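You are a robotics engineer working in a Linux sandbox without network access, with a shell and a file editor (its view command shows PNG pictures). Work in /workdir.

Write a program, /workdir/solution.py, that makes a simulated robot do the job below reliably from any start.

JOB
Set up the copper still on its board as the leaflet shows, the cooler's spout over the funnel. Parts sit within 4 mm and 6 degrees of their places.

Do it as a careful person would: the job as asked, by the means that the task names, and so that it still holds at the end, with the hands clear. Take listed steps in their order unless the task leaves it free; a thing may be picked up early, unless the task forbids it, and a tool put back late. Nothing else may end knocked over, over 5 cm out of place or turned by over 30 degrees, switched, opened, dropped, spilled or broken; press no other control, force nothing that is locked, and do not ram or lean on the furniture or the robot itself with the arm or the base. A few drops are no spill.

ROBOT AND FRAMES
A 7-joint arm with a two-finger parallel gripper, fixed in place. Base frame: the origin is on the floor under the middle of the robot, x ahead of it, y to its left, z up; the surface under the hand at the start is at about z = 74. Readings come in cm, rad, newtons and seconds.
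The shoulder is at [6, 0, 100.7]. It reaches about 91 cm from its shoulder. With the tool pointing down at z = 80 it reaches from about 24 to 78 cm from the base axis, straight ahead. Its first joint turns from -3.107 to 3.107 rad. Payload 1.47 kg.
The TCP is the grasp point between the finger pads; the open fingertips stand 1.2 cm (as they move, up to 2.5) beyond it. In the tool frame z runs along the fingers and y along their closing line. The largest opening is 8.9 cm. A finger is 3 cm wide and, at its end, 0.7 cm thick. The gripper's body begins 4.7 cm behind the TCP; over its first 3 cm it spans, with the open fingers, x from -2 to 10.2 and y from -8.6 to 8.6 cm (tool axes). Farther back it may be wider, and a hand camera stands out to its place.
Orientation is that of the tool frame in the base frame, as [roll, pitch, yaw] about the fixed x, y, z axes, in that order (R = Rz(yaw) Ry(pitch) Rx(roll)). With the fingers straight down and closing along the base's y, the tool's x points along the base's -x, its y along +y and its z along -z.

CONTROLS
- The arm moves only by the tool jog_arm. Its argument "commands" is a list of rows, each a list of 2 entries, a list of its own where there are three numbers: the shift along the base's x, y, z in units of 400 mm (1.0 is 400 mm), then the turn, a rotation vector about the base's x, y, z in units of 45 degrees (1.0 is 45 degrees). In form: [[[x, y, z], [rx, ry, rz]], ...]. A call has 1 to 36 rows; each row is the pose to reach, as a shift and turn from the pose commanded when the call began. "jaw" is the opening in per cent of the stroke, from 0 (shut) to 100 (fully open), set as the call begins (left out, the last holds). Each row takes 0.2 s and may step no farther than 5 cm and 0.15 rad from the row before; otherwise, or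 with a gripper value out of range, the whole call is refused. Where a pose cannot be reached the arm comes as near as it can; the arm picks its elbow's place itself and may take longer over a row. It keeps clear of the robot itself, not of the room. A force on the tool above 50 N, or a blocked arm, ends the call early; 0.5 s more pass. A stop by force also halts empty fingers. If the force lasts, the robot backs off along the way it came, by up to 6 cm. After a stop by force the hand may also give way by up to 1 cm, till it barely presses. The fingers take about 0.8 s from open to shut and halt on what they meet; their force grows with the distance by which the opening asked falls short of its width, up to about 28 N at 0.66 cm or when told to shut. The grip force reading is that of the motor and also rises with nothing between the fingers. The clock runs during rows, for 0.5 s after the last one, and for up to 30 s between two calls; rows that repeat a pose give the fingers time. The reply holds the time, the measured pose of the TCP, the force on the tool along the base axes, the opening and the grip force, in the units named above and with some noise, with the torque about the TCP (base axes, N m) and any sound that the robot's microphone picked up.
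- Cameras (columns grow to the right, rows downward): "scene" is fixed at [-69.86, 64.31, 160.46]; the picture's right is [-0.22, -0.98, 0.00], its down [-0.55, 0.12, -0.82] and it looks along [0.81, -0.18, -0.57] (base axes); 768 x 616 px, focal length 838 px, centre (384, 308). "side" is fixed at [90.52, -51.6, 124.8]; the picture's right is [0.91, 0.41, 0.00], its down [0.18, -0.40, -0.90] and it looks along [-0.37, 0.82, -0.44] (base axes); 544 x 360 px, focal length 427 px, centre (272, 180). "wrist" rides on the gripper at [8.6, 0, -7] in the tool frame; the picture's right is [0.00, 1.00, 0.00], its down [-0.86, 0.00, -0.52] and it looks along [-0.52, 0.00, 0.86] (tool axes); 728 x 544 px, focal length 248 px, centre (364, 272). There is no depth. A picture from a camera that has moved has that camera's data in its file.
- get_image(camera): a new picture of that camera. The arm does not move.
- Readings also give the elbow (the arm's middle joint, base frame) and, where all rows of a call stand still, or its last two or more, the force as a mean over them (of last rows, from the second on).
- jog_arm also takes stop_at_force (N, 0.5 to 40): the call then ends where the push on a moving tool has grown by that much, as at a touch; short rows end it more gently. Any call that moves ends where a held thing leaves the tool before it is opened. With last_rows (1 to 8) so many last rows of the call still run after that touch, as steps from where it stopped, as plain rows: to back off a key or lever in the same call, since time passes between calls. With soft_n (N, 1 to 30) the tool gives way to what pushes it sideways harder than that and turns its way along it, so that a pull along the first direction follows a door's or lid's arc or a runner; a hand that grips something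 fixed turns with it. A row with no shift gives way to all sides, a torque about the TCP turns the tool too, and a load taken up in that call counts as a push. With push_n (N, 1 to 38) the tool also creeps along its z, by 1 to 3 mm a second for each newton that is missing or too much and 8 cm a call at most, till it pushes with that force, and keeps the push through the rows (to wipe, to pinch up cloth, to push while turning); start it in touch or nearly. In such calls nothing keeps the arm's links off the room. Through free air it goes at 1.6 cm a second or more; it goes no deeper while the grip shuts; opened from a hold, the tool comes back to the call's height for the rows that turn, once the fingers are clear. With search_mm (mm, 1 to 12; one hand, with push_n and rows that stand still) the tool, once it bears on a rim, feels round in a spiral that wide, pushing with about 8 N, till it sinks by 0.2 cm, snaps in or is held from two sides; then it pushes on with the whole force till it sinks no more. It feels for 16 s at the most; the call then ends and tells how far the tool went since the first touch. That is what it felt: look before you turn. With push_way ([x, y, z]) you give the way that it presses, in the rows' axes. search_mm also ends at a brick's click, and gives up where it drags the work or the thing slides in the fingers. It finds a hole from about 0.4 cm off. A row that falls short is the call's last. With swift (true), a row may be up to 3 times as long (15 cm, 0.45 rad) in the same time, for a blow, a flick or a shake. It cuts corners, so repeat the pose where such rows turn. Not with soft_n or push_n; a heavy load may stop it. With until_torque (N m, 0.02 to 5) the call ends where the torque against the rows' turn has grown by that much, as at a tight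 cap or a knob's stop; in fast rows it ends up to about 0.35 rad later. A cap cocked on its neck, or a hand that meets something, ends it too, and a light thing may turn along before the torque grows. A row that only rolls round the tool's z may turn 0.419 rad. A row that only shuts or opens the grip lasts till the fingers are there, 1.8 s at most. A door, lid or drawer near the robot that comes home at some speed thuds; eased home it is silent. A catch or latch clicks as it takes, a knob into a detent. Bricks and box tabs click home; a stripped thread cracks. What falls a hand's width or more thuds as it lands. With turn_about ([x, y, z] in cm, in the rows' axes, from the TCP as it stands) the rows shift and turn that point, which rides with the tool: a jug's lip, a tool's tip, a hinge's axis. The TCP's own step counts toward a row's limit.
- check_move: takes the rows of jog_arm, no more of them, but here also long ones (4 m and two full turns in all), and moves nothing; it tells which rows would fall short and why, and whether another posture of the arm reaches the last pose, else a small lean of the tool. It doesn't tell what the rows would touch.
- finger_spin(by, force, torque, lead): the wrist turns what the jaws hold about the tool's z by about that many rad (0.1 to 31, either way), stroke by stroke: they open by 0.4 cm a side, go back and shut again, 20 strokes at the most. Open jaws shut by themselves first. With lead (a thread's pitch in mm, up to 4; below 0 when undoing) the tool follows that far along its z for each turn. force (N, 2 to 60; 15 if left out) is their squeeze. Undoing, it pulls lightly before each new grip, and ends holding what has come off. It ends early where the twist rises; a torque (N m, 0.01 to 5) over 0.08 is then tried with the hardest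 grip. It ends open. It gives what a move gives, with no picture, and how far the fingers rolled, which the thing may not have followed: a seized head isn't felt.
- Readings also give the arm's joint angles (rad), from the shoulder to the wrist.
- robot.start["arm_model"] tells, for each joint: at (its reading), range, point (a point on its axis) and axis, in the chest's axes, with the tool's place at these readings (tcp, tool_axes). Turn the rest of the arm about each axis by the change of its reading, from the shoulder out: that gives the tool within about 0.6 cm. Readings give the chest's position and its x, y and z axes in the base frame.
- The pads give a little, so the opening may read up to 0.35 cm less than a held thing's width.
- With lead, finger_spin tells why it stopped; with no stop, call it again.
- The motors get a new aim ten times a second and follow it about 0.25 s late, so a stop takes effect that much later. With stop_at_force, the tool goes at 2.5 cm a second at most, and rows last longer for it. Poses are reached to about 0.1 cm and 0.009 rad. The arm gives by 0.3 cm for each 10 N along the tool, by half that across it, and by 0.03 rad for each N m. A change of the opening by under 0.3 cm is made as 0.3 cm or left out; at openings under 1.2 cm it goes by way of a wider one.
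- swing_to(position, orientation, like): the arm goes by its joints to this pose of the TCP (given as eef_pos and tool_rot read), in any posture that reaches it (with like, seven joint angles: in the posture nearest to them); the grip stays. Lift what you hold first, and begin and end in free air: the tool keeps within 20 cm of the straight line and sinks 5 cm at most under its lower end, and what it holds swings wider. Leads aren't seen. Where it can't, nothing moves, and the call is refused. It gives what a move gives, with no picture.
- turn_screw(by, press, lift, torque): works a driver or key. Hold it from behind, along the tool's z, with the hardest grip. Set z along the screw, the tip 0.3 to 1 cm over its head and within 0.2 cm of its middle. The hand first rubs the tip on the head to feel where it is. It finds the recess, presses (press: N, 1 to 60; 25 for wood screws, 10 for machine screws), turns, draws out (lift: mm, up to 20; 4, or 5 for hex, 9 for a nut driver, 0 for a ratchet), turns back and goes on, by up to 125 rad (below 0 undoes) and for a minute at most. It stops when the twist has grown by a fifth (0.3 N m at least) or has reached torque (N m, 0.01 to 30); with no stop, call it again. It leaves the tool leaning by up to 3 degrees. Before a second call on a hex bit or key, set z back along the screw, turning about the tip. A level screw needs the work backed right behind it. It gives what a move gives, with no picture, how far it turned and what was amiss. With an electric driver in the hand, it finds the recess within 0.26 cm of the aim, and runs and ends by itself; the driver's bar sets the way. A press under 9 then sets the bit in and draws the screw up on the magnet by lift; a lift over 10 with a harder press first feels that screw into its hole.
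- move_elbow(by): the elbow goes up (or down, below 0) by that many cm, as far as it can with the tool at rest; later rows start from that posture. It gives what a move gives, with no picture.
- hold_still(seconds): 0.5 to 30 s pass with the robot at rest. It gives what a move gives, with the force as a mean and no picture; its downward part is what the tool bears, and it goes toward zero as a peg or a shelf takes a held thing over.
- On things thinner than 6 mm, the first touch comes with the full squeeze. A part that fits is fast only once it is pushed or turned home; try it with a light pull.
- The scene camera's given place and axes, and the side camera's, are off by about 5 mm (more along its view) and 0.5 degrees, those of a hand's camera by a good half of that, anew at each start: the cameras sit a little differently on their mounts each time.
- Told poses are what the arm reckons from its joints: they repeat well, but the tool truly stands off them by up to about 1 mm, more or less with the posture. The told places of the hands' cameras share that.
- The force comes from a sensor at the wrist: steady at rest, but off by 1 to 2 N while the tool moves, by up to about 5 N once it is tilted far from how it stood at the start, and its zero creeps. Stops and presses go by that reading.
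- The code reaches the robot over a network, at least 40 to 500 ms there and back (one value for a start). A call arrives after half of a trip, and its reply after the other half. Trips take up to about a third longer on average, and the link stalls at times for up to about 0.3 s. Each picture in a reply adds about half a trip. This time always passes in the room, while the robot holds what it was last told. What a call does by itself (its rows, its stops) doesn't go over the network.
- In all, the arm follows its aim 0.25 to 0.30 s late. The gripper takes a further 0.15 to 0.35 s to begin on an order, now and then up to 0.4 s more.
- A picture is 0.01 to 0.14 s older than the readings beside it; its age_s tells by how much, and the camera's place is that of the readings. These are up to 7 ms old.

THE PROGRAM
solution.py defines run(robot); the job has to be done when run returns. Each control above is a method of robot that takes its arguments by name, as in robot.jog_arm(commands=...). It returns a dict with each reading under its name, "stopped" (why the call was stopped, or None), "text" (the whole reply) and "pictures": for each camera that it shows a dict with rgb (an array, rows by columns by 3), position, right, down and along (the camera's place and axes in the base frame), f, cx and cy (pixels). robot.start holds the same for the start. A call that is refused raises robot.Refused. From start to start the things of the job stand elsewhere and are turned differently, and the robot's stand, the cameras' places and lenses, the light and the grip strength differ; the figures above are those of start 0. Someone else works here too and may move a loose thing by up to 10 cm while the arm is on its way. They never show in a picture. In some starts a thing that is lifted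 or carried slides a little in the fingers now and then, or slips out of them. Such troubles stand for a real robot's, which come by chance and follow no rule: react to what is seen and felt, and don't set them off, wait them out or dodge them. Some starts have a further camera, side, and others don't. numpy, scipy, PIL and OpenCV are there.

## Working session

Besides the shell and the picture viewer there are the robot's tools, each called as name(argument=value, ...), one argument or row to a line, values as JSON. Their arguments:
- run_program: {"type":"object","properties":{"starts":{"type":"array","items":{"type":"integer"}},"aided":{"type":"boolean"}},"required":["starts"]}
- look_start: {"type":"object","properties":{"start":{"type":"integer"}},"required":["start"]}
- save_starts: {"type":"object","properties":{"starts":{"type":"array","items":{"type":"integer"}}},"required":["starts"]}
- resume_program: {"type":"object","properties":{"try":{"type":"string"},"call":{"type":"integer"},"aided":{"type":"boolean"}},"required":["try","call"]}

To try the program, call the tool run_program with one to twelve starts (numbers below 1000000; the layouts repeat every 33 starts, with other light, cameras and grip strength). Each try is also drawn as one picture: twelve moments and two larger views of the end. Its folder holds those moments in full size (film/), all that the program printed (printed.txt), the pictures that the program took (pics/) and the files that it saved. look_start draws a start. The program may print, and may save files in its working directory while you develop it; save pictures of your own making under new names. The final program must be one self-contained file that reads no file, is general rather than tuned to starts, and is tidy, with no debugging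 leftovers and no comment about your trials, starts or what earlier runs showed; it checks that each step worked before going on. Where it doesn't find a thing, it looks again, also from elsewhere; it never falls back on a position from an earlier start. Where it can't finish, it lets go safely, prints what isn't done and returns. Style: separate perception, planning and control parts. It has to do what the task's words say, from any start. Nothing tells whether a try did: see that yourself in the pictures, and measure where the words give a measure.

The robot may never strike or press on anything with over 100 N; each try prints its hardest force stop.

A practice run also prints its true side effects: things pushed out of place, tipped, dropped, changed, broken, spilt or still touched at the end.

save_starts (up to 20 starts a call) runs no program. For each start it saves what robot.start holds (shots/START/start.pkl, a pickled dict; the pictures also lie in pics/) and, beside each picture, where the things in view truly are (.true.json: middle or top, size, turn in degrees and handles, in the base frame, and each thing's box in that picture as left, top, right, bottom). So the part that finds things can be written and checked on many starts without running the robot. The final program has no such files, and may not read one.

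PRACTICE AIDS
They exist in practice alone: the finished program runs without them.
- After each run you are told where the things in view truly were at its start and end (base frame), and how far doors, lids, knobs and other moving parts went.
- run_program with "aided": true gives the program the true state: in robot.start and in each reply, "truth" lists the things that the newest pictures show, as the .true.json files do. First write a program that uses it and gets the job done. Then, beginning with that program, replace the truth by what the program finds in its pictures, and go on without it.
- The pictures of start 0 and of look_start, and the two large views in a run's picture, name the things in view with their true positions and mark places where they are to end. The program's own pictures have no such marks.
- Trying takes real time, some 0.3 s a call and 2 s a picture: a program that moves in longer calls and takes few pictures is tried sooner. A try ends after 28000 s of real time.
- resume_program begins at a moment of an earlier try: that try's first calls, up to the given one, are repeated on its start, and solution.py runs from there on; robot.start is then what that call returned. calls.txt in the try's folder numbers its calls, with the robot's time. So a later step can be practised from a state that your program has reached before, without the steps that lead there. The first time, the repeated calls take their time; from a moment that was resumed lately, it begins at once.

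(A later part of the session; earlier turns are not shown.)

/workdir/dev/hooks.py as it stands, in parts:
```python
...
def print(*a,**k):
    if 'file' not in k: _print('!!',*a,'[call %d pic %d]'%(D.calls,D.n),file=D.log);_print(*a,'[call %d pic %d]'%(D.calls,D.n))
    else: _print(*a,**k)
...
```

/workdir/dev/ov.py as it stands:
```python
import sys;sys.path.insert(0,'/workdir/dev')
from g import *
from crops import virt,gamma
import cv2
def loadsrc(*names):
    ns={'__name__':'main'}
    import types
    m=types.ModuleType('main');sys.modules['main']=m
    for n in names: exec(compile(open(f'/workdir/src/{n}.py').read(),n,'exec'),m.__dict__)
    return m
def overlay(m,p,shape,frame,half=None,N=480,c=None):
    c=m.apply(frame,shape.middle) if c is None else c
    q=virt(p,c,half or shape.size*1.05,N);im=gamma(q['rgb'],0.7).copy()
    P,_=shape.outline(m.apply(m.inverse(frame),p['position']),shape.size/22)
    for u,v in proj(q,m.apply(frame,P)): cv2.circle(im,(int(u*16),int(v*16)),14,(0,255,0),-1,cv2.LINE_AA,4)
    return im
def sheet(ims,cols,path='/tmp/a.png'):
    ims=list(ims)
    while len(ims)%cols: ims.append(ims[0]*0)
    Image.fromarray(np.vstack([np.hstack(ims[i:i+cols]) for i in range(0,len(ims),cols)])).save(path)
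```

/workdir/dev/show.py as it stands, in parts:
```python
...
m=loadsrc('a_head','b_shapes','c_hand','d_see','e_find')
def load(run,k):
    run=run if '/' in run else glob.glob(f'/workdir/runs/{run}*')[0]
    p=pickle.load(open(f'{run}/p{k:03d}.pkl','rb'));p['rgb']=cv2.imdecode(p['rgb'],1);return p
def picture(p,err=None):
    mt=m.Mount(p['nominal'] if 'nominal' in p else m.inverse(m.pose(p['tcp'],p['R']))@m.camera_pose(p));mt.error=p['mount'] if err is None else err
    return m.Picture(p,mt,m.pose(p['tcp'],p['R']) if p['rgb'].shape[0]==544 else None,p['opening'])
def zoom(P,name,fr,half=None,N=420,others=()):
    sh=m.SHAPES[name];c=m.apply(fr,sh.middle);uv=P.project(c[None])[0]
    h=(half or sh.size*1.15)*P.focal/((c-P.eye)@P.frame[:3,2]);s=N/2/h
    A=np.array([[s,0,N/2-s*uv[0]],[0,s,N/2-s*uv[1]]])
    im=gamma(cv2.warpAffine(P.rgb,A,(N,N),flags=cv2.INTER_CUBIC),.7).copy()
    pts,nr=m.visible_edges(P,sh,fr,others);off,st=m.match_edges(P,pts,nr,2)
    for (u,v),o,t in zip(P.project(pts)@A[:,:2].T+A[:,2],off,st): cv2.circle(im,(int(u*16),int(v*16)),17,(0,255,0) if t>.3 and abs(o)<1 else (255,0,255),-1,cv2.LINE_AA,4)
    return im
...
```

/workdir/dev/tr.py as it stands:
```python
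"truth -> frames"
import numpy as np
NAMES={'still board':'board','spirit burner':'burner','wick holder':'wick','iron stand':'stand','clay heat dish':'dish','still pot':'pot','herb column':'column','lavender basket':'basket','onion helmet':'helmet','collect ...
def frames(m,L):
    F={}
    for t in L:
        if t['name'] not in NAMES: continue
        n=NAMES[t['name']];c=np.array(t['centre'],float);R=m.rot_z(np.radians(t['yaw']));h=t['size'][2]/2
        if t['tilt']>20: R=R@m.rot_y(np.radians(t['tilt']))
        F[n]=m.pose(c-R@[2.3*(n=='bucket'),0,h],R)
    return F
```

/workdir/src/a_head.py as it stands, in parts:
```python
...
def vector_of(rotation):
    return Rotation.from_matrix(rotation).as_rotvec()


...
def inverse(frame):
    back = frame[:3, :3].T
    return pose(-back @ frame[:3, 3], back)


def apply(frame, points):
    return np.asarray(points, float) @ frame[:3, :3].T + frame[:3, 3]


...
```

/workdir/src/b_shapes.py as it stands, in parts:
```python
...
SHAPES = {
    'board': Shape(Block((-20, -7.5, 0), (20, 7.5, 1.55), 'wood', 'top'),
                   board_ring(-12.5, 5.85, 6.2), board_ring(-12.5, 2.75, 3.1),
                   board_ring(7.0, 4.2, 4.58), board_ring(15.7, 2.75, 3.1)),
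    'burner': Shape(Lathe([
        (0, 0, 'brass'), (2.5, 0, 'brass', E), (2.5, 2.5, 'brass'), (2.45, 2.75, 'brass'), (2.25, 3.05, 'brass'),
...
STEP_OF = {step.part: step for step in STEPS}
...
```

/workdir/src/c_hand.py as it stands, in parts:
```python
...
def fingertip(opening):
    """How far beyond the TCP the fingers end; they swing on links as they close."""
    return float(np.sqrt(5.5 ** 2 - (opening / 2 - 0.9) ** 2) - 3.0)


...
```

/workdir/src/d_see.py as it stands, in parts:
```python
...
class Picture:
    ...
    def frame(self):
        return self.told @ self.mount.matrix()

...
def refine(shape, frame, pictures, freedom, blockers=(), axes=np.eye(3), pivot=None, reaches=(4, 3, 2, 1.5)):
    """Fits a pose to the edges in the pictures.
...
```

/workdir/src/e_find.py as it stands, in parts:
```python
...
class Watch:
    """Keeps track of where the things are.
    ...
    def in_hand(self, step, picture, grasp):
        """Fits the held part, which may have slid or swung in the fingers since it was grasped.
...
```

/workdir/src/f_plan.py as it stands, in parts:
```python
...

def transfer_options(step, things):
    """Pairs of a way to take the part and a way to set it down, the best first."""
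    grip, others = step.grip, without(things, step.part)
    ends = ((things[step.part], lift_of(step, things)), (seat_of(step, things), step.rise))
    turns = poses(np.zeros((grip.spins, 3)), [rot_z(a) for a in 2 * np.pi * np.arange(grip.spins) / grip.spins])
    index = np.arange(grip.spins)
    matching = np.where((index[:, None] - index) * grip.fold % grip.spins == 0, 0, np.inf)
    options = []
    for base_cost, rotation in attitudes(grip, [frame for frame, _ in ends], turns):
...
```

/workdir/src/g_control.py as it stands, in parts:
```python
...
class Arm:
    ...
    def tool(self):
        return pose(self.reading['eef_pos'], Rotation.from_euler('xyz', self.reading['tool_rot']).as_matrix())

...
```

```bash
cd /workdir; grep -h "^mount" runs/021*/log.txt; for r in 150 164 157 169; do echo $r; grep "follow\|in_hand\|!!\|PLACED" runs/021_start$r/log.txt | tail -n +20 | cut -c1-130 | awk -v r=$r 'r==150 || /in_hand/' | head -70; done
```

```text
mount [-0.19  0.22  0.39] [ 0.28 -0.21 -0.45] missing []
mount [0.14 0.41 0.16] [0.32 0.37 0.03] missing []
mount [-0.22 -0.08  0.06] [ 0.09 -0.3   0.15] missing []
mount [ 0.22  0.16 -0.37] [-0.03 -0.24 -0.14] missing []
150
  follow burner sc 1.02 sup 0.80 n 142 moved [ 0.09  0.05 -0.  ] 0.0deg err [-0.01  0.09  0.01] lean 0.0/0
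  in_hand burner sc 0.88 sup 0.88 n 173 moved [-0.12 -0.03  0.02] 0.4deg err [-0.15  0.15 -0.04] lean 0.2/1
  PLACED burner misfit 0.23 [-0.    0.09  0.  ] TRUE [-0.03  0.03  0.  ] 0
  follow wick sc 0.83 sup 0.65 n 89 moved [ 0.14 -0.04 -0.  ] 0.0deg err [-0.06  0.08  0.05] lean 0.0/0
  in_hand wick sc 0.56 sup 0.56 n 88 moved [-0.03 -0.05 -0.  ] 0.1deg err [0.03 0.07 0.03] lean 0.2/0
  PLACED wick misfit 0.04 [ 0.02  0.06 -0.  ] TRUE [-0.03  0.03 -0.05] 0
  follow stand sc 0.97 sup 0.88 n 819 moved [ 0.18 -0.06 -0.02] 0.2deg err [0.06 0.09 0.07] lean 0.0/0 dyaw -0.1
  in_hand stand sc 0.85 sup 0.85 n 896 moved [-0.1   0.05 -0.05] 1.1deg err [-0.03  0.06  0.08] lean 0.5/0 dyaw 0.2
  PLACED stand misfit 0.20 [0.03 0.06 0.04] TRUE [-0.03  0.03 -0.  ] 0
  follow dish sc 1.01 sup 0.82 n 372 moved [ 0.17 -0.09  0.07] 0.0deg err [-0.1   0.03  0.09] lean 0.0/0
  in_hand dish sc 0.88 sup 0.88 n 385 moved [ 0.01 -0.04 -0.27] 3.8deg err [0.04 0.01 0.12] lean 3.6/4
  in_hand dish sc 0.88 sup 0.88 n 384 moved [ 0.   -0.03 -0.29] 3.9deg err [ 0.09 -0.04  0.15] lean 0.2/1
  PLACED dish misfit 0.23 [-0.    0.09  0.06] TRUE [-0.13  0.02 -0.  ] 0
  follow pot sc 0.95 sup 0.92 n 262 moved [ 0.09 -0.03  0.03] 0.0deg err [-0.08  0.05  0.05] lean 0.0/0
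  in_hand pot sc 0.97 sup 0.97 n 274 moved [ 0.06 -0.06  0.02] 0.4deg err [-0.01  0.07  0.1 ] lean 0.5/1
  PLACED pot misfit 0.24 [-0.08 -0.05  0.03] TRUE [-0.13 -0.08 -0.  ] 0
  follow column sc 1.08 sup 0.96 n 235 moved [ 0.09 -0.02  0.03] 0.0deg err [-0.03 -0.01  0.06] lean 0.0/0
  in_hand column sc 0.96 sup 0.96 n 209 moved [0.01 0.02 0.02] 0.4deg err [ 0.09 -0.01  0.16] lean 0.5/0
  PLACED column misfit 0.21 [-0.05 -0.09  0.03] TRUE [-0.13 -0.08  0.  ] 0
  follow basket sc 1.13 sup 0.91 n 153 moved [ 0.04  0.5  -0.  ] 0.0deg err [0.14 0.13 0.  ] lean 0.0/0
  follow basket sc 1.10 sup 0.87 n 151 moved [ 0.04  0.01 -0.  ] 0.0deg err [ 0.17  0.15 -0.  ] lean 0.0/0
!! Setback: the arm did not get through (stopped in row 5: the held thing left the tool; the commanded pose is now the measured on
  follow basket sc 1.13 sup 0.91 n 147 moved [ 0.02 -0.06 -0.  ] 0.0deg err [ 0.17  0.18 -0.  ] lean 0.0/0
  in_hand basket sc 0.79 sup 0.79 n 104 moved [ 0.01  0.   -0.41] 0.4deg err [-0.    0.06  0.19] lean 0.7/0
  PLACED basket misfit 0.25 [-0.07 -0.19 -0.  ] TRUE [-0.12 -0.18 -0.  ] 0
  follow helmet sc 1.07 sup 0.85 n 125 moved [0.   0.24 0.  ] 0.0deg err [0.06 0.08 0.01] lean 0.0/0
!! Setback: the fingers missed the helmet. [call 118 pic 36]
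  follow helmet sc 1.10 sup 0.87 n 123 moved [0.03 0.01 0.  ] 0.0deg err [0.02 0.08 0.  ] lean 0.0/0
  in_hand helmet sc 0.88 sup 0.88 n 98 moved [ 0.08 -0.02  0.03] 0.2deg err [-0.02  0.01  0.12] lean 0.3/0
  PLACED helmet misfit 0.09 [-0.05 -0.1   0.  ] TRUE [-0.02 -0.17 -0.  ] 0
  follow flask sc 1.01 sup 0.78 n 181 moved [0.13 0.24 0.01] 0.0deg err [0.02 0.05 0.01] lean 0.0/0
  in_hand flask sc 0.73 sup 0.73 n 190 moved [ 0.06 -0.07  0.07] 0.2deg err [0.04 0.11 0.09] lean 0.3/0
  PLACED flask misfit 0.13 [-0.02  0.04  0.01] TRUE [-0.06 -0.01  0.  ] 0
  follow funnel sc 1.01 sup 0.93 n 155 moved [0.06 0.08 0.02] 0.0deg err [0.05 0.11 0.03] lean 0.0/0
  in_hand funnel sc 0.83 sup 0.83 n 180 moved [-0.01 -0.06  0.06] 0.6deg err [0.03 0.1  0.1 ] lean 0.7/1
  PLACED funnel misfit 0.09 [0.   0.08 0.01] TRUE [-0.07  0.09 -0.  ] 0
  follow pedestal sc 1.07 sup 0.95 n 188 moved [-0.15 -0.15 -0.  ] 0.0deg err [0.02 0.13 0.01] lean 0.0/0
  in_hand pedestal sc 0.93 sup 0.93 n 345 moved [ 0.06  0.05 -0.04] 0.4deg err [0.04 0.2  0.07] lean 0.3/0
  PLACED pedestal misfit 0.10 [-0.03 -0.02  0.02] TRUE [-0.08 -0.02  0.  ] 0
  follow bucket sc 0.98 sup 0.92 n 315 moved [-0.15 -0.05  0.01] 0.5deg err [0.05 0.08 0.01] lean 0.0/0 dyaw 0.7
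  in_hand bucket sc 0.90 sup 0.90 n 284 moved [0.14 0.07 0.03] 1.0deg err [0.04 0.12 0.05] lean 0.4/0 dyaw -1.3
  PLACED bucket misfit 0.14 [-0.01 -0.1   0.03] TRUE [-0.08  0.    0.  ] 0
  follow coil sc 0.94 sup 0.87 n 107 moved [-0.14  0.01 -0.  ] 0.0deg err [0.08 0.08 0.  ] lean 0.0/0
  in_hand coil sc 0.95 sup 0.95 n 131 moved [-0.03 -0.01 -0.02] 0.4deg err [0.05 0.05 0.2 ] lean 0.5/0
  PLACED coil misfit 0.19 [-0.02 -0.13  0.  ] TRUE [-0.07 -0.12 -0.  ] 0
  follow pipe sc 1.03 sup 0.84 n 211 moved [-0.17 -0.    0.01] 0.3deg err [ 0.22  0.25 -0.02] lean 0.0/0 dyaw 0.2
  in_hand pipe sc 0.45 sup 0.45 n 108 moved [ 0.79  0.14 -1.08] 2.0deg err [ 0.97  0.37 -0.99] lean 2.0/1 dyaw 0.6
  in_hand pipe sc 0.47 sup 0.47 n 102 moved [-0.11  0.17 -0.41] 3.5deg err [ 0.26  0.31 -0.35] lean 1.2/1 dyaw 1.0
  in_hand pipe sc 0.31 sup 0.31 n 99 moved [-0.34  0.09 -0.  ] 2.1deg err [-0.11  0.27  0.14] lean 1.3/2 dyaw 1.0
!! Setback: the pipe does not hang as it should. [call 209 pic 65]
  in_hand pipe sc 0.55 sup 0.55 n 102 moved [ 0.18  0.07 -0.32] 2.7deg err [ 0.3   0.07 -0.3 ] lean 0.9/2 dyaw -0.1
  PLACED pipe misfit 0.23 [ 46.89  -4.84 -21.29] TRUE [ 47.09  -4.72 -21.25] 0
  follow pipe sc 0.83 sup 0.64 n 206 moved [ 0.   -0.09 -0.  ] 0.1deg err [ 0.29  0.25 -0.03] lean 0.0/0 dyaw 0.5
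  in_hand pipe sc 0.43 sup 0.43 n 103 moved [ 0.44  0.17 -0.52] 1.0deg err [ 0.61  0.46 -0.37] lean 1.0/2 dyaw -0.2
  in_hand pipe sc 0.42 sup 0.42 n 101 moved [ 0.43  0.16 -0.51] 1.0deg err [ 0.56  0.48 -0.36] lean 0.3/1 dyaw 0.2
!! jam pipe 0.85 [call 234 pic 73]
  in_hand pipe sc 0.45 sup 0.45 n 103 moved [ 0.33  0.16 -0.55] 1.5deg err [ 0.54  0.42 -0.42] lean 1.0/2 dyaw 0.3
!! jam pipe 0.80 [call 238 pic 74]
!! jam pipe 0.66 [call 241 pic 74]
!! jam pipe 0.77 [call 244 pic 74]
!! jam pipe 0.79 [call 247 pic 74]
!! jam pipe 0.77 [call 250 pic 74]
!! jam pipe 0.81 [call 253 pic 74]
!! jam pipe 0.78 [call 256 pic 74]
  in_hand pipe sc 0.45 sup 0.45 n 101 moved [ 0.26  0.18 -0.45] 1.4deg err [ 0.54  0.43 -0.36] lean 0.3/1 dyaw -0.8
!! jam pipe 0.90 [call 260 pic 75]
  PLACED pipe misfit 0.24 [-0.11 -0.03  0.  ] TRUE [-0.04 -0.2   0.05] 0
  follow thermometer sc 0.87 sup 0.75 n 116 moved [0.21 0.13 0.  ] 0.0deg err [0.09 0.15 0.06] lean 0.0/0
  in_hand thermometer sc 0.46 sup 0.46 n 92 moved [ 0.38 -0.17  0.54] 0.0deg err [0.34 0.02 0.57] lean 0.3/0
  in_hand thermometer sc 0.37 sup 0.37 n 93 moved [-0.11  0.    0.02] 0.2deg err [-0.2   0.26  0.07] lean 0.5/0
164
  in_hand pedestal sc 0.79 sup 0.79 n 173 moved [ 0.01 -0.07 -0.05] 0.2deg err [ 0.04  0.14 -0.02] lean 0.3/0
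  in_hand burner sc 0.80 sup 0.80 n 167 moved [-0.12  0.13 -0.03] 0.4deg err [ 0.07  0.14 -0.11] lean 0.2/0
  in_hand wick sc 0.60 sup 0.60 n 87 moved [-0.01 -0.04 -0.01] 0.2deg err [ 0.19  0.18 -0.06] lean 0.2/0
  in_hand stand sc 0.85 sup 0.85 n 872 moved [ 0.05 -0.06  0.03] 0.8deg err [ 0.12  0.06 -0.08] lean 0.4/1 dyaw 0.2
  in_hand dish sc 0.85 sup 0.85 n 381 moved [-0.   -0.12 -0.66] 6.2deg err [ 0.14  0.16 -0.13] lean 5.9/6
  in_hand dish sc 0.82 sup 0.82 n 380 moved [ 0.05 -0.11 -0.67] 6.4deg err [ 0.11  0.16 -0.11] lean 0.5/0
  in_hand pot sc 0.79 sup 0.79 n 228 moved [ 0.02 -0.02 -0.06] 0.3deg err [ 0.18 -0.    0.15] lean 0.5/1
  in_hand column sc 0.89 sup 0.89 n 210 moved [-0.01  0.    0.05] 0.2deg err [0.2  0.12 0.03] lean 0.3/0
  in_hand basket sc 0.78 sup 0.78 n 104 moved [-0.02 -0.03  0.02] 0.2deg err [0.16 0.06 0.06] lean 0.3/0
  in_hand helmet sc 0.77 sup 0.77 n 69 moved [-0.03  0.04 -0.02] 0.3deg err [0.17 0.17 0.04] lean 0.4/0
  in_hand flask sc 0.69 sup 0.69 n 188 moved [ 0.04 -0.03  0.03] 0.3deg err [0.17 0.13 0.02] lean 0.4/0
  in_hand funnel sc 0.82 sup 0.82 n 157 moved [-0.03 -0.   -0.03] 0.1deg err [0.13 0.06 0.  ] lean 0.2/0
  in_hand pedestal sc 0.83 sup 0.83 n 402 moved [-0.08 -0.07 -0.06] 0.3deg err [ 0.19  0.12 -0.08] lean 0.2/0
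  in_hand bucket sc 0.81 sup 0.81 n 288 moved [-0.14 -0.   -0.13] 1.6deg err [0.24 0.1  0.04] lean 1.0/1 dyaw -1.8
  in_hand coil sc 0.68 sup 0.68 n 180 moved [-0.03  0.02 -0.  ] 0.2deg err [0.12 0.02 0.06] lean 0.4/0
  in_hand pipe sc 0.54 sup 0.54 n 102 moved [ 0.04 -0.04 -0.  ] 0.8deg err [0.24 0.09 0.1 ] lean 0.5/1 dyaw -0.1
  in_hand thermometer sc 0.76 sup 0.76 n 55 moved [-0.07  0.01 -0.01] 0.1deg err [ 0.15  0.1  -0.07] lean 0.4/0
157
  in_hand burner sc 0.65 sup 0.65 n 166 moved [ 0.02 -0.17 -0.07] 0.4deg err [ 0.02 -0.12 -0.04] lean 0.3/0
  in_hand wick sc 0.54 sup 0.54 n 81 moved [ 0.02 -0.32 -0.38] 0.1deg err [ 0.04 -0.28 -0.33] lean 0.3/0
  in_hand wick sc 0.47 sup 0.47 n 85 moved [ 0.02 -0.02 -0.01] 0.1deg err [ 0.01 -0.07  0.01] lean 0.3/0
  in_hand stand sc 0.78 sup 0.78 n 887 moved [ 0.05  0.04 -0.03] 0.2deg err [ 0.05 -0.02  0.04] lean 0.1/0 dyaw 0.2
  in_hand dish sc 0.87 sup 0.87 n 365 moved [ 0.16  0.   -0.6 ] 6.4deg err [ 0.11  0.01 -0.03] lean 6.1/6
  in_hand dish sc 0.86 sup 0.86 n 364 moved [ 0.06 -0.05 -0.65] 6.4deg err [ 0.04 -0.06 -0.1 ] lean 0.1/0
  in_hand pot sc 0.92 sup 0.92 n 265 moved [ 0.1  -0.02 -0.2 ] 0.1deg err [ 0.02 -0.1   0.03] lean 0.1/1
  in_hand pot sc 0.61 sup 0.61 n 268 moved [-0.08 -0.13 -0.8 ] 1.0deg err [-0.03 -0.18 -0.31] lean 1.4/1
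  in_hand pot sc 0.92 sup 0.92 n 263 moved [ 0.06 -0.06 -0.48] 0.5deg err [ 0.09 -0.11 -0.08] lean 0.9/0
  in_hand column sc 0.96 sup 0.96 n 204 moved [ 0.09  0.03 -0.  ] 0.2deg err [ 0.01  0.   -0.02] lean 0.4/0
  in_hand basket sc 0.78 sup 0.78 n 101 moved [-0.02  0.   -0.  ] 0.4deg err [ 0.04 -0.03 -0.01] lean 0.4/1
  in_hand helmet sc 0.80 sup 0.80 n 95 moved [ 0.06 -0.02 -0.  ] 0.4deg err [ 0.03 -0.04  0.03] lean 0.4/0
  in_hand flask sc 0.60 sup 0.60 n 188 moved [-0.    0.04  0.01] 0.2deg err [ 0.04 -0.03  0.12] lean 0.3/0
  in_hand funnel sc 0.75 sup 0.75 n 160 moved [ 0.01 -0.03 -0.03] 0.3deg err [ 0.04 -0.03  0.04] lean 0.6/1
  in_hand pedestal sc 0.84 sup 0.84 n 170 moved [ 0.02  0.01 -0.1 ] 0.2deg err [ 0.03 -0.03  0.01] lean 0.2/0
  in_hand bucket sc 0.88 sup 0.88 n 278 moved [-0.16  0.05 -0.09] 1.4deg err [ 0.05 -0.06  0.04] lean 1.2/1 dyaw -0.5
  in_hand coil sc 0.67 sup 0.67 n 171 moved [ 0.05  0.   -0.  ] 0.2deg err [ 0.   -0.09  0.01] lean 0.3/1
  in_hand pipe sc 0.70 sup 0.70 n 92 moved [-0.05 -0.22  0.01] 1.6deg err [-0.05 -0.04  0.01] lean 1.6/1 dyaw -0.2
  in_hand thermometer sc 0.73 sup 0.73 n 99 moved [ 0.04 -0.03  0.01] 0.2deg err [ 0.03 -0.04  0.06] lean 0.3/0
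169
  in_hand burner sc 0.72 sup 0.72 n 152 moved [-0.02 -0.05 -0.07] 0.2deg err [-0.1   0.   -0.01] lean 0.1/0
  in_hand wick sc 0.62 sup 0.62 n 77 moved [-0.02 -0.02  0.  ] 0.1deg err [-0.08 -0.16 -0.04] lean 72.2/73
  in_hand wick sc 0.93 sup 0.93 n 81 moved [-0.06  0.04  0.04] 0.1deg err [-0.11  0.02  0.18] lean 0.2/3
  in_hand wick sc 0.67 sup 0.67 n 81 moved [-0.04  0.02 -0.01] 0.1deg err [-0.02 -0.01  0.04] lean 0.4/0
  in_hand stand sc 0.85 sup 0.85 n 786 moved [ 0.09 -0.06 -0.05] 0.9deg err [ 0.01  0.   -0.04] lean 0.1/0 dyaw 0.9
  in_hand dish sc 0.64 sup 0.64 n 361 moved [ 0.02 -0.02 -0.52] 5.1deg err [-0.14  0.08 -0.06] lean 5.0/5
  in_hand dish sc 0.67 sup 0.67 n 350 moved [-0.    0.08 -0.54] 5.2deg err [-0.21  0.17 -0.09] lean 0.1/0
  in_hand pot sc 0.85 sup 0.85 n 222 moved [ 0.1  -0.03 -0.07] 0.4deg err [-0.06  0.01 -0.02] lean 0.6/0
  in_hand column sc 0.90 sup 0.90 n 199 moved [-0.04 -0.03  0.02] 0.6deg err [-0.1   0.01  0.04] lean 0.9/1
  in_hand basket sc 0.63 sup 0.63 n 27 moved [-0.03 -0.02 -0.26] 0.2deg err [-0.15 -0.07 -0.32] lean 0.4/0
  in_hand helmet sc 0.84 sup 0.84 n 63 moved [0.08 0.02 0.03] 0.2deg err [-0.07  0.02  0.03] lean 0.4/0
  in_hand flask sc 0.77 sup 0.77 n 180 moved [ 0.06 -0.03  0.02] 0.4deg err [0.   0.07 0.17] lean 0.6/0
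  in_hand funnel sc 0.97 sup 0.97 n 120 moved [-0.02 -0.02  0.07] 0.3deg err [-0.12 -0.04 -0.02] lean 0.3/0
  in_hand pedestal sc 0.92 sup 0.92 n 163 moved [-0.03 -0.01  0.  ] 0.1deg err [-0.09 -0.11 -0.03] lean 0.2/0
  in_hand bucket sc 0.90 sup 0.90 n 229 moved [-0.22 -0.03 -0.03] 1.1deg err [-0.06 -0.01  0.01] lean 1.2/1 dyaw -1.5
  in_hand coil sc 0.84 sup 0.84 n 122 moved [-0.11 -0.08 -0.04] 0.2deg err [-0.13 -0.06  0.01] lean 0.2/0
  in_hand pipe sc 0.73 sup 0.73 n 102 moved [-0.04 -0.05  0.  ] 0.4deg err [-0.05 -0.03  0.02] lean 0.5/0 dyaw 0.2
```

```bash
cd /workdir; grep -B8 -A1 "fingers missed" runs/021_start1{50,64}/log.txt -h | cut -c1-200; grep -B1 "in_hand pipe\|in_hand thermo" runs/021_start150/log.txt | grep pic | tr '\n' ' '; cd dev; cat > showh.py <<'E'
"showh.py RUN pic[:half] ... : held part drawn at its nominal grasp pose, next to the plain crop"
from show import *
ims=[]
for a in sys.argv[2:]:
    a=a.split(':');p=load(sys.argv[1],int(a[0]));P=picture(p);n,g=p['transfer'];fr=P.tool@m.inverse(g)
    r=m.refine(m.SHAPES[n],fr,[P],[.1,.1,.1,.01,.01,.01]);print(a,n,r.support,r.count)
    im=zoom(P,n,r.frame,float(a[1]) if len(a)>1 else None,N=800);cv2.putText(im,':'.join(a),(4,412),0,.5,(255,255,0));ims.append(im)
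sheet(ims,2)
E
python3 showh.py 021_start150 64 78
```

```text
  PLACED basket misfit 0.25 [-0.07 -0.19 -0.  ] TRUE [-0.12 -0.18 -0.  ] 0
== helmet call 112 535s tilt 0 [-0.94 57.55 82.45 -0.11 -0.    0.  ] [ -0.37  53.5  104.05   0.05  -0.    -0.  ] q3 0.0
  call 113 jog_arm {'jaw': 52.9} -> [ 39.95 -46.53  89.41] F [-0.6 -0.3 -0.3] open 4.76 0.0  q [-0.71  0.43 -0.27  1.7   0.13  1.03  0.01]
 [pic 35 call 114 539s]
  follow helmet sc 1.07 sup 0.85 n 125 moved [0.   0.24 0.  ] 0.0deg err [0.06 0.08 0.01] lean 0.0/0
  call 115 jog_arm {'stop_at_force': 4.0} -> [ 40.02 -46.16  82.45] F [-0.5  0.1 -0.3] open 4.76 0.0 
  call 116 jog_arm {'jaw': 0.0} -> [ 40.03 -46.16  82.5 ] F [-0.4  0.1 -0.1] open 0.0 22.4  q [-0.72  0.52 -0.26  1.77  0.17  0.87 -0.01]
  call 117 jog_arm {'jaw': 52.9} -> [ 40.03 -46.16  82.5 ] F [-0.4  0.2 -0.3] open 4.76 0.0  q [-0.72  0.52 -0.26  1.77  0.17  0.87 -0.01]
!! Setback: the fingers missed the helmet. [call 118 pic 36]
 [pic 36 call 120 551s]
--
  PLACED stand misfit 0.19 [ 0.04 -0.06 -0.02] TRUE [-0.   -0.14 -0.  ] 0
== dish call 64 383s tilt 27 [ 0.41 43.13 77.53  1.42  0.47 -0.  ] [-0.77 71.94 86.3  -0.3   0.47  0.  ] q3 -0.2
  call 65 jog_arm {'jaw': 23.1} -> [48.61 18.01 83.75] F [ 0.3  0.1 -0.4] open 2.05 0.0  q [ 0.2   0.51  0.2   1.73 -0.04  1.38 -1.41]
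 [pic 20 call 66 393s]
  follow dish sc 1.11 sup 0.91 n 374 moved [ 0.19  0.23 -0.02] 0.0deg err [ 0.13  0.15 -0.01] lean 0.0/0
  call 67 jog_arm {'stop_at_force': 4.0} -> [45.51 17.38 77.14] F [ 0.3  0.1 -0.4] open 2.05 0.1 
  call 69 jog_arm {'jaw': 0.0} -> [45.52 17.38 77.14] F [ 0.2  0.2 -0.3] open 0.0 22.6  q [ 0.2   0.53  0.2   1.91 -0.04  1.18 -1.4 ]
  call 70 jog_arm {'jaw': 23.1} -> [45.52 17.39 77.15] F [ 0.1  0.1 -0.2] open 2.08 0.0  q [ 0.2   0.53  0.21  1.91 -0.04  1.18 -1.4 ]
!! Setback: the fingers missed the dish. [call 71 pic 21]
 [pic 21 call 73 409s]
 [pic 62 call 205 840s]  [pic 63 call 207 845s]  [pic 64 call 209 851s]  [pic 65 call 212 865s]  [pic 71 call 230 936s]  [pic 72 call 232 941s]  [pic 73 call 236 958s]  [pic 74 call 258 1047s]  [pic 77 call 272 1113s]  [pic 78 call 274 1118s]  [pic 79 call 276 1123s]  [pic 80 call 281 1151s]  [pic 81 call 303 1298s]  [pic 82 call 305 1304s] ['64'] pipe 0.2727272727272727 99
['78'] thermometer 0.7634408602150538 93
```

View /tmp/a.png

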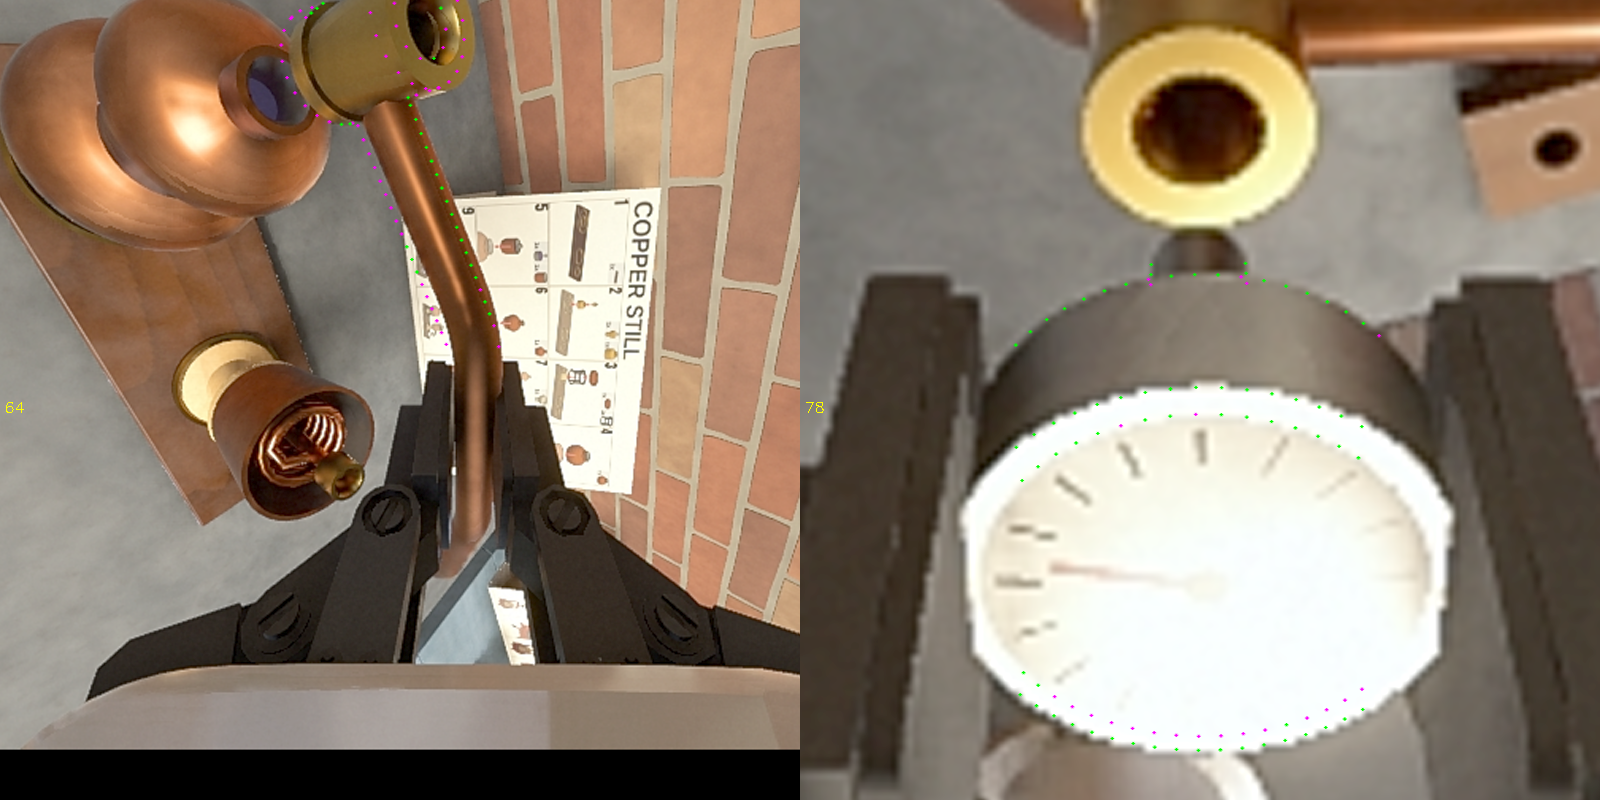

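```bash
cd /workdir/dev; export OMP_NUM_THREADS=1; cat > tih.py <<'E'
"in-hand benchmark"
from show import *
import time,re
np.set_printoptions(suppress=True,linewidth=200,precision=2)
def cases(pats):
    for d in sorted(glob.glob('/workdir/runs/0*')):
        if not any(a in d for a in pats): continue
        for f in sorted(glob.glob(d+'/p???.pkl')):
            k=int(f[-7:-4]);p=pickle.load(open(f,'rb'))
            if not p.get('transfer') or not p['truth']: continue
            n,g=p['transfer'];T={tr.NAMES.get(t['name']):t for t in p['truth']}
            if n not in T: continue
            p['rgb']=cv2.imdecode(p['rgb'],1);yield d[-12:],k,p,n,g,T[n]
def watch(p,P):
    w=m.Watch.__new__(m.Watch);w.mount=P.mount;w.things=dict(p['things']);return w
def err(n,f,t,P): return (m.apply(f,[2.3*(n=='bucket'),0,t['size'][2]/2])-t['centre'])@P.tool[:3,:3]
if __name__=='__main__':
  for d,k,p,n,g,t in cases(sys.argv[1:]):
    P=picture(p);fr=P.tool@m.inverse(g);st=m.STEP_OF[n];w=watch(p,P);s=w.in_hand(st,P,g)
    ax=P.tool[:3,:3];piv=m.apply(g,[0,0,m.fingertip(st.grip.width)-1.2])
    band=m.apply(m.inverse(g),np.zeros(3) if not st.grip.pinch and n!='pipe' else np.mean(st.grip.band,0))[1] if not st.grip.pinch else 0
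    l=m.refine(m.SHAPES[n],fr,[P],[.3,.3,.3,.03,.02,.03],axes=ax,pivot=piv,reaches=(10,8,6,4,3,2,1.5))
    print(d,k,'%-11s'%n,'y0 %.2f nom'%band,err(n,fr,t,P),'| now %.2f'%s.support,err(n,s.frame,t,P),'| loose %.2f'%l.support,err(n,l.frame,t,P),m.vector_of(l.frame[:3,:3]@fr[:3,:3].T)@ax*57.3)
E
python3 tih.py 021_start150 021_start157
```

```text
021_start150 9 burner      y0 0.00 nom [-0.1  -0.15  0.06] | now 0.88 [-0.19 -0.09  0.04] | loose 0.94 [-0.17 -0.08  0.03] [ 0.05 -0.88  0.  ]
021_start150 12 wick        y0 -0.04 nom [ 0.02 -0.14 -0.03] | now 0.56 [ 0.01 -0.08 -0.03] | loose 0.64 [-0.03 -0.03 -0.  ] [-0.36 -0.57  0.01]
021_start150 15 stand       y0 0.00 nom [ 0.01 -0.11 -0.14] | now 0.85 [-0.07 -0.01 -0.08] | loose 0.85 [-0.07 -0.01 -0.08] [ 0.74 -0.3  -0.76]
021_start150 18 dish        y0 0.00 nom [ 0.05 -0.16 -0.36] | now 0.88 [ 0.04 -0.06 -0.11] | loose 0.89 [ 0.04 -0.06 -0.11] [-3.71  0.37 -0.44]
021_start150 19 dish        y0 0.00 nom [ 0.09 -0.15 -0.42] | now 0.88 [ 0.08 -0.03 -0.16] | loose 0.88 [ 0.08 -0.03 -0.16] [-3.84  0.38 -0.39]
021_start150 22 pot         y0 0.01 nom [-0.1  -0.12 -0.09] | now 0.97 [-0.03 -0.06 -0.1 ] | loose 0.96 [-0.03 -0.06 -0.11] [0.46 0.12 0.  ]
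021_start150 25 column      y0 0.09 nom [ 0.06 -0.   -0.14] | now 0.96 [ 0.08 -0.02 -0.16] | loose 0.96 [ 0.08 -0.02 -0.16] [ 0.08 -0.43 -0.  ]
021_start150 33 basket      y0 0.05 nom [ 0.15 -0.06 -0.58] | now 0.79 [ 0.04 -0.06 -0.18] | loose 0.81 [ 0.1  -0.06 -0.26] [ 0.28 -0.91  0.09]
021_start150 40 helmet      y0 0.07 nom [-0.1   0.   -0.08] | now 0.88 [-0.02  0.   -0.12] | loose 0.90 [-0.01  0.01 -0.15] [ 0.54 -0.31 -0.  ]
021_start150 43 flask       y0 0.05 nom [-0.14 -0.11 -0.02] | now 0.73 [-0.06 -0.1  -0.09] | loose 0.74 [-0.02 -0.1  -0.18] [ 0.3  -0.21  0.  ]
021_start150 49 funnel      y0 0.03 nom [-0.11 -0.14 -0.04] | now 0.83 [-0.06 -0.09 -0.1 ] | loose 0.83 [-0.04 -0.08 -0.12] [-0.29 -0.5   0.  ]
021_start150 52 pedestal    y0 0.10 nom [-0.05 -0.14 -0.13] | now 0.93 [-0.04 -0.19 -0.09] | loose 0.93 [-0.04 -0.19 -0.09] [0.37 0.07 0.14]
021_start150 55 bucket      y0 0.00 nom [-0.09 -0.02 -0.04] | now 0.90 [-0.06 -0.11 -0.06] | loose 0.94 [-0.03 -0.15 -0.07] [ 0.72 -0.25 -0.1 ]
021_start150 59 coil        y0 0.02 nom [ 0.07 -0.09 -0.21] | now 0.95 [ 0.08 -0.08 -0.18] | loose 0.93 [ 0.05 -0.07 -0.14] [ 0.04 -0.27  0.01]
021_start150 62 pipe        y0 0.00 nom [ 0.27  0.   -0.06] | now 0.45 [ 0.27 -0.08  1.41] | loose 0.79 [ 0.22  0.16 -0.2 ] [ 1.47 -0.33  0.1 ]
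021_start150 63 pipe        y0 0.00 nom [ 0.23  0.02 -0.  ] | now 0.47 [ 0.27 -0.14  0.45] | loose 0.72 [ 0.19  0.2  -0.12] [ 1.41 -0.16 -0.01]
021_start150 64 pipe        y0 0.00 nom [ 0.25  0.08 -0.06] | now 0.31 [ 0.28 -0.02 -0.16] | loose 0.75 [ 0.22  0.24 -0.16] [ 1.43 -0.17  0.07]
021_start150 65 pipe        y0 0.00 nom [ 0.19 -0.19 -0.17] | now 0.55 [ 0.24 -0.31  0.18] | loose 0.82 [ 0.16 -0.09 -0.3 ] [ 1.93 -0.46  0.29]
021_start150 71 pipe        y0 0.04 nom [0.39 0.12 0.02] | now 0.43 [0.43 0.08 0.73] | loose 0.70 [ 0.23  0.21 -0.21] [ 2.23 -0.38  0.3 ]
021_start150 72 pipe        y0 0.04 nom [ 0.4   0.1  -0.01] | now 0.42 [0.45 0.05 0.68] | loose 0.78 [ 0.26  0.17 -0.2 ] [ 2.26 -0.15  0.3 ]
021_start150 73 pipe        y0 0.04 nom [ 0.35  0.09 -0.01] | now 0.45 [0.39 0.01 0.7 ] | loose 0.78 [ 0.21  0.14 -0.25] [ 2.66 -0.11  0.43]
021_start150 74 pipe        y0 0.04 nom [0.35 0.12 0.08] | now 0.45 [0.4  0.03 0.66] | loose 0.79 [ 0.21  0.18 -0.18] [ 2.84 -0.13  0.24]
021_start150 77 thermometer y0 -0.11 nom [-0.1  -0.17 -0.03] | now 0.46 [ 0.32 -0.13 -0.57] | loose 0.74 [ 0.01  0.   -0.27] [ 0.26 -0.69  0.  ]
021_start150 78 thermometer y0 -0.11 nom [-0.18 -0.21 -0.05] | now 0.37 [-0.27 -0.18 -0.07] | loose 0.78 [-0.06 -0.04 -0.29] [ 0.25 -0.53 -0.  ]
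021_start150 79 thermometer y0 -0.11 nom [-0.15 -0.22 -0.07] | now 0.47 [ 0.28 -0.18 -0.63] | loose 0.77 [-0.03 -0.05 -0.31] [ 0.26 -0.63 -0.  ]
021_start150 80 thermometer y0 -0.11 nom [-0.11 -0.22 -0.01] | now 0.46 [ 0.32 -0.18 -0.56] | loose 0.72 [ 0.   -0.05 -0.25] [ 0.28 -0.69 -0.  ]
021_start150 81 thermometer y0 -0.11 nom [-0.14 -0.25 -0.1 ] | now 0.35 [-0.25 -0.23 -0.11] | loose 0.78 [-0.03 -0.08 -0.34] [ 0.25 -0.52 -0.  ]
021_start150 82 thermometer y0 -0.11 nom [-0.16 -0.26 -0.01] | now 0.33 [-0.26 -0.24 -0.03] | loose 0.74 [-0.05 -0.09 -0.25] [ 0.27 -0.65 -0.  ]
021_start157 9 burner      y0 0.03 nom [ 0.03  0.   -0.03] | now 0.65 [-0.12  0.02  0.04] | loose 0.79 [-0.11  0.02  0.04] [ 0.05 -1.5   0.01]
021_start157 12 wick        y0 0.00 nom [ 0.04  0.02 -0.04] | now 0.54 [-0.28  0.04  0.33] | loose 0.54 [-0.13  0.04  0.14] [ 0.59 -0.39  0.01]
021_start157 13 wick        y0 0.00 nom [-0.05 -0.01 -0.02] | now 0.47 [-0.08  0.   -0.01] | loose 0.54 [-0.2   0.01  0.14] [ 0.49 -0.4  -0.01]
021_start157 16 stand       y0 0.00 nom [-0.05 -0.04 -0.07] | now 0.78 [-0.05  0.02 -0.04] | loose 0.78 [-0.05  0.02 -0.04] [ 0.01 -0.1   0.15]
021_start157 19 dish        y0 0.00 nom [ 0.02 -0.21 -0.54] | now 0.87 [-0.02  0.11 -0.03] | loose 0.38 [ 0.24 -0.27 -0.8 ] [-1.03 -1.61  2.34]
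021_start157 20 dish        y0 0.00 nom [-0.01 -0.22 -0.5 ] | now 0.86 [-0.07  0.07  0.07] | loose 0.35 [ 0.22 -0.28 -0.74] [-0.86 -1.35  2.08]
021_start157 23 pot         y0 -0.04 nom [-0.08 -0.08 -0.23] | now 0.92 [-0.1   0.02 -0.03] | loose 0.89 [-0.11  0.02 -0.  ] [ 0.22 -0.04 -0.01]
021_start157 24 pot         y0 -0.04 nom [-0.02 -0.02 -0.49] | now 0.61 [-0.18 -0.03  0.31] | loose 0.91 [-0.05  0.06 -0.02] [ 0.68 -0.42 -0.01]
021_start157 25 pot         y0 -0.04 nom [-0.07  0.01 -0.4 ] | now 0.92 [-0.11  0.09  0.08] | loose 0.93 [-0.11  0.09  0.07] [ 0.66 -0.47 -0.01]
021_start157 28 column      y0 -0.05 nom [-0.03 -0.08  0.01] | now 0.96 [0.   0.01 0.02] | loose 0.97 [-0.01  0.02  0.03] [-0.   -0.25  0.  ]
021_start157 31 basket      y0 0.07 nom [-0.06  0.05 -0.01] | now 0.78 [-0.04  0.04  0.  ] | loose 0.78 [-0.04  0.03  0.01] [ 0.19 -0.53  0.07]
021_start157 37 helmet      y0 -0.01 nom [-0.02 -0.   -0.04] | now 0.80 [-0.04  0.03 -0.03] | loose 0.79 [-0.03  0.05 -0.04] [-0.21 -0.34 -0.  ]
021_start157 40 flask       y0 0.05 nom [-0.03  0.07 -0.11] | now 0.60 [-0.    0.05 -0.12] | loose 0.63 [ 0.03  0.04 -0.18] [ 0.29  0.17 -0.01]
021_start157 46 funnel      y0 0.04 nom [ 0.02  0.04 -0.07] | now 0.75 [-0.01  0.05 -0.04] | loose 0.74 [-0.01  0.06 -0.04] [-0.4   0.35 -0.  ]
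021_start157 49 pedestal    y0 0.05 nom [ 0.04  0.03 -0.1 ] | now 0.84 [-0.    0.05 -0.01] | loose 0.84 [-0.03  0.05 -0.01] [ 0.03 -0.07  0.01]
021_start157 52 bucket      y0 0.00 nom [ 0.04  0.15 -0.15] | now 0.88 [-0.02  0.07 -0.03] | loose 0.89 [-0.03  0.07 -0.03] [ 1.03 -0.07  0.96]
021_start157 58 coil        y0 -0.02 nom [-0.11  0.02 -0.01] | now 0.67 [-0.08  0.04 -0.01] | loose 0.69 [-0.08  0.09  0.01] [ 0.29 -0.   -0.  ]
021_start157 61 pipe        y0 -0.05 nom [0.03 0.04 0.02] | now 0.70 [ 0.05 -0.04 -0.01] | loose 0.81 [-0.    0.05 -0.1 ] [ 1.48 -0.37  0.49]
021_start157 64 thermometer y0 -0.04 nom [-0.02 -0.01 -0.04] | now 0.73 [-0.04  0.03 -0.06] | loose 0.78 [-0.06  0.06 -0.05] [-0.07 -0.65 -0.01]
```

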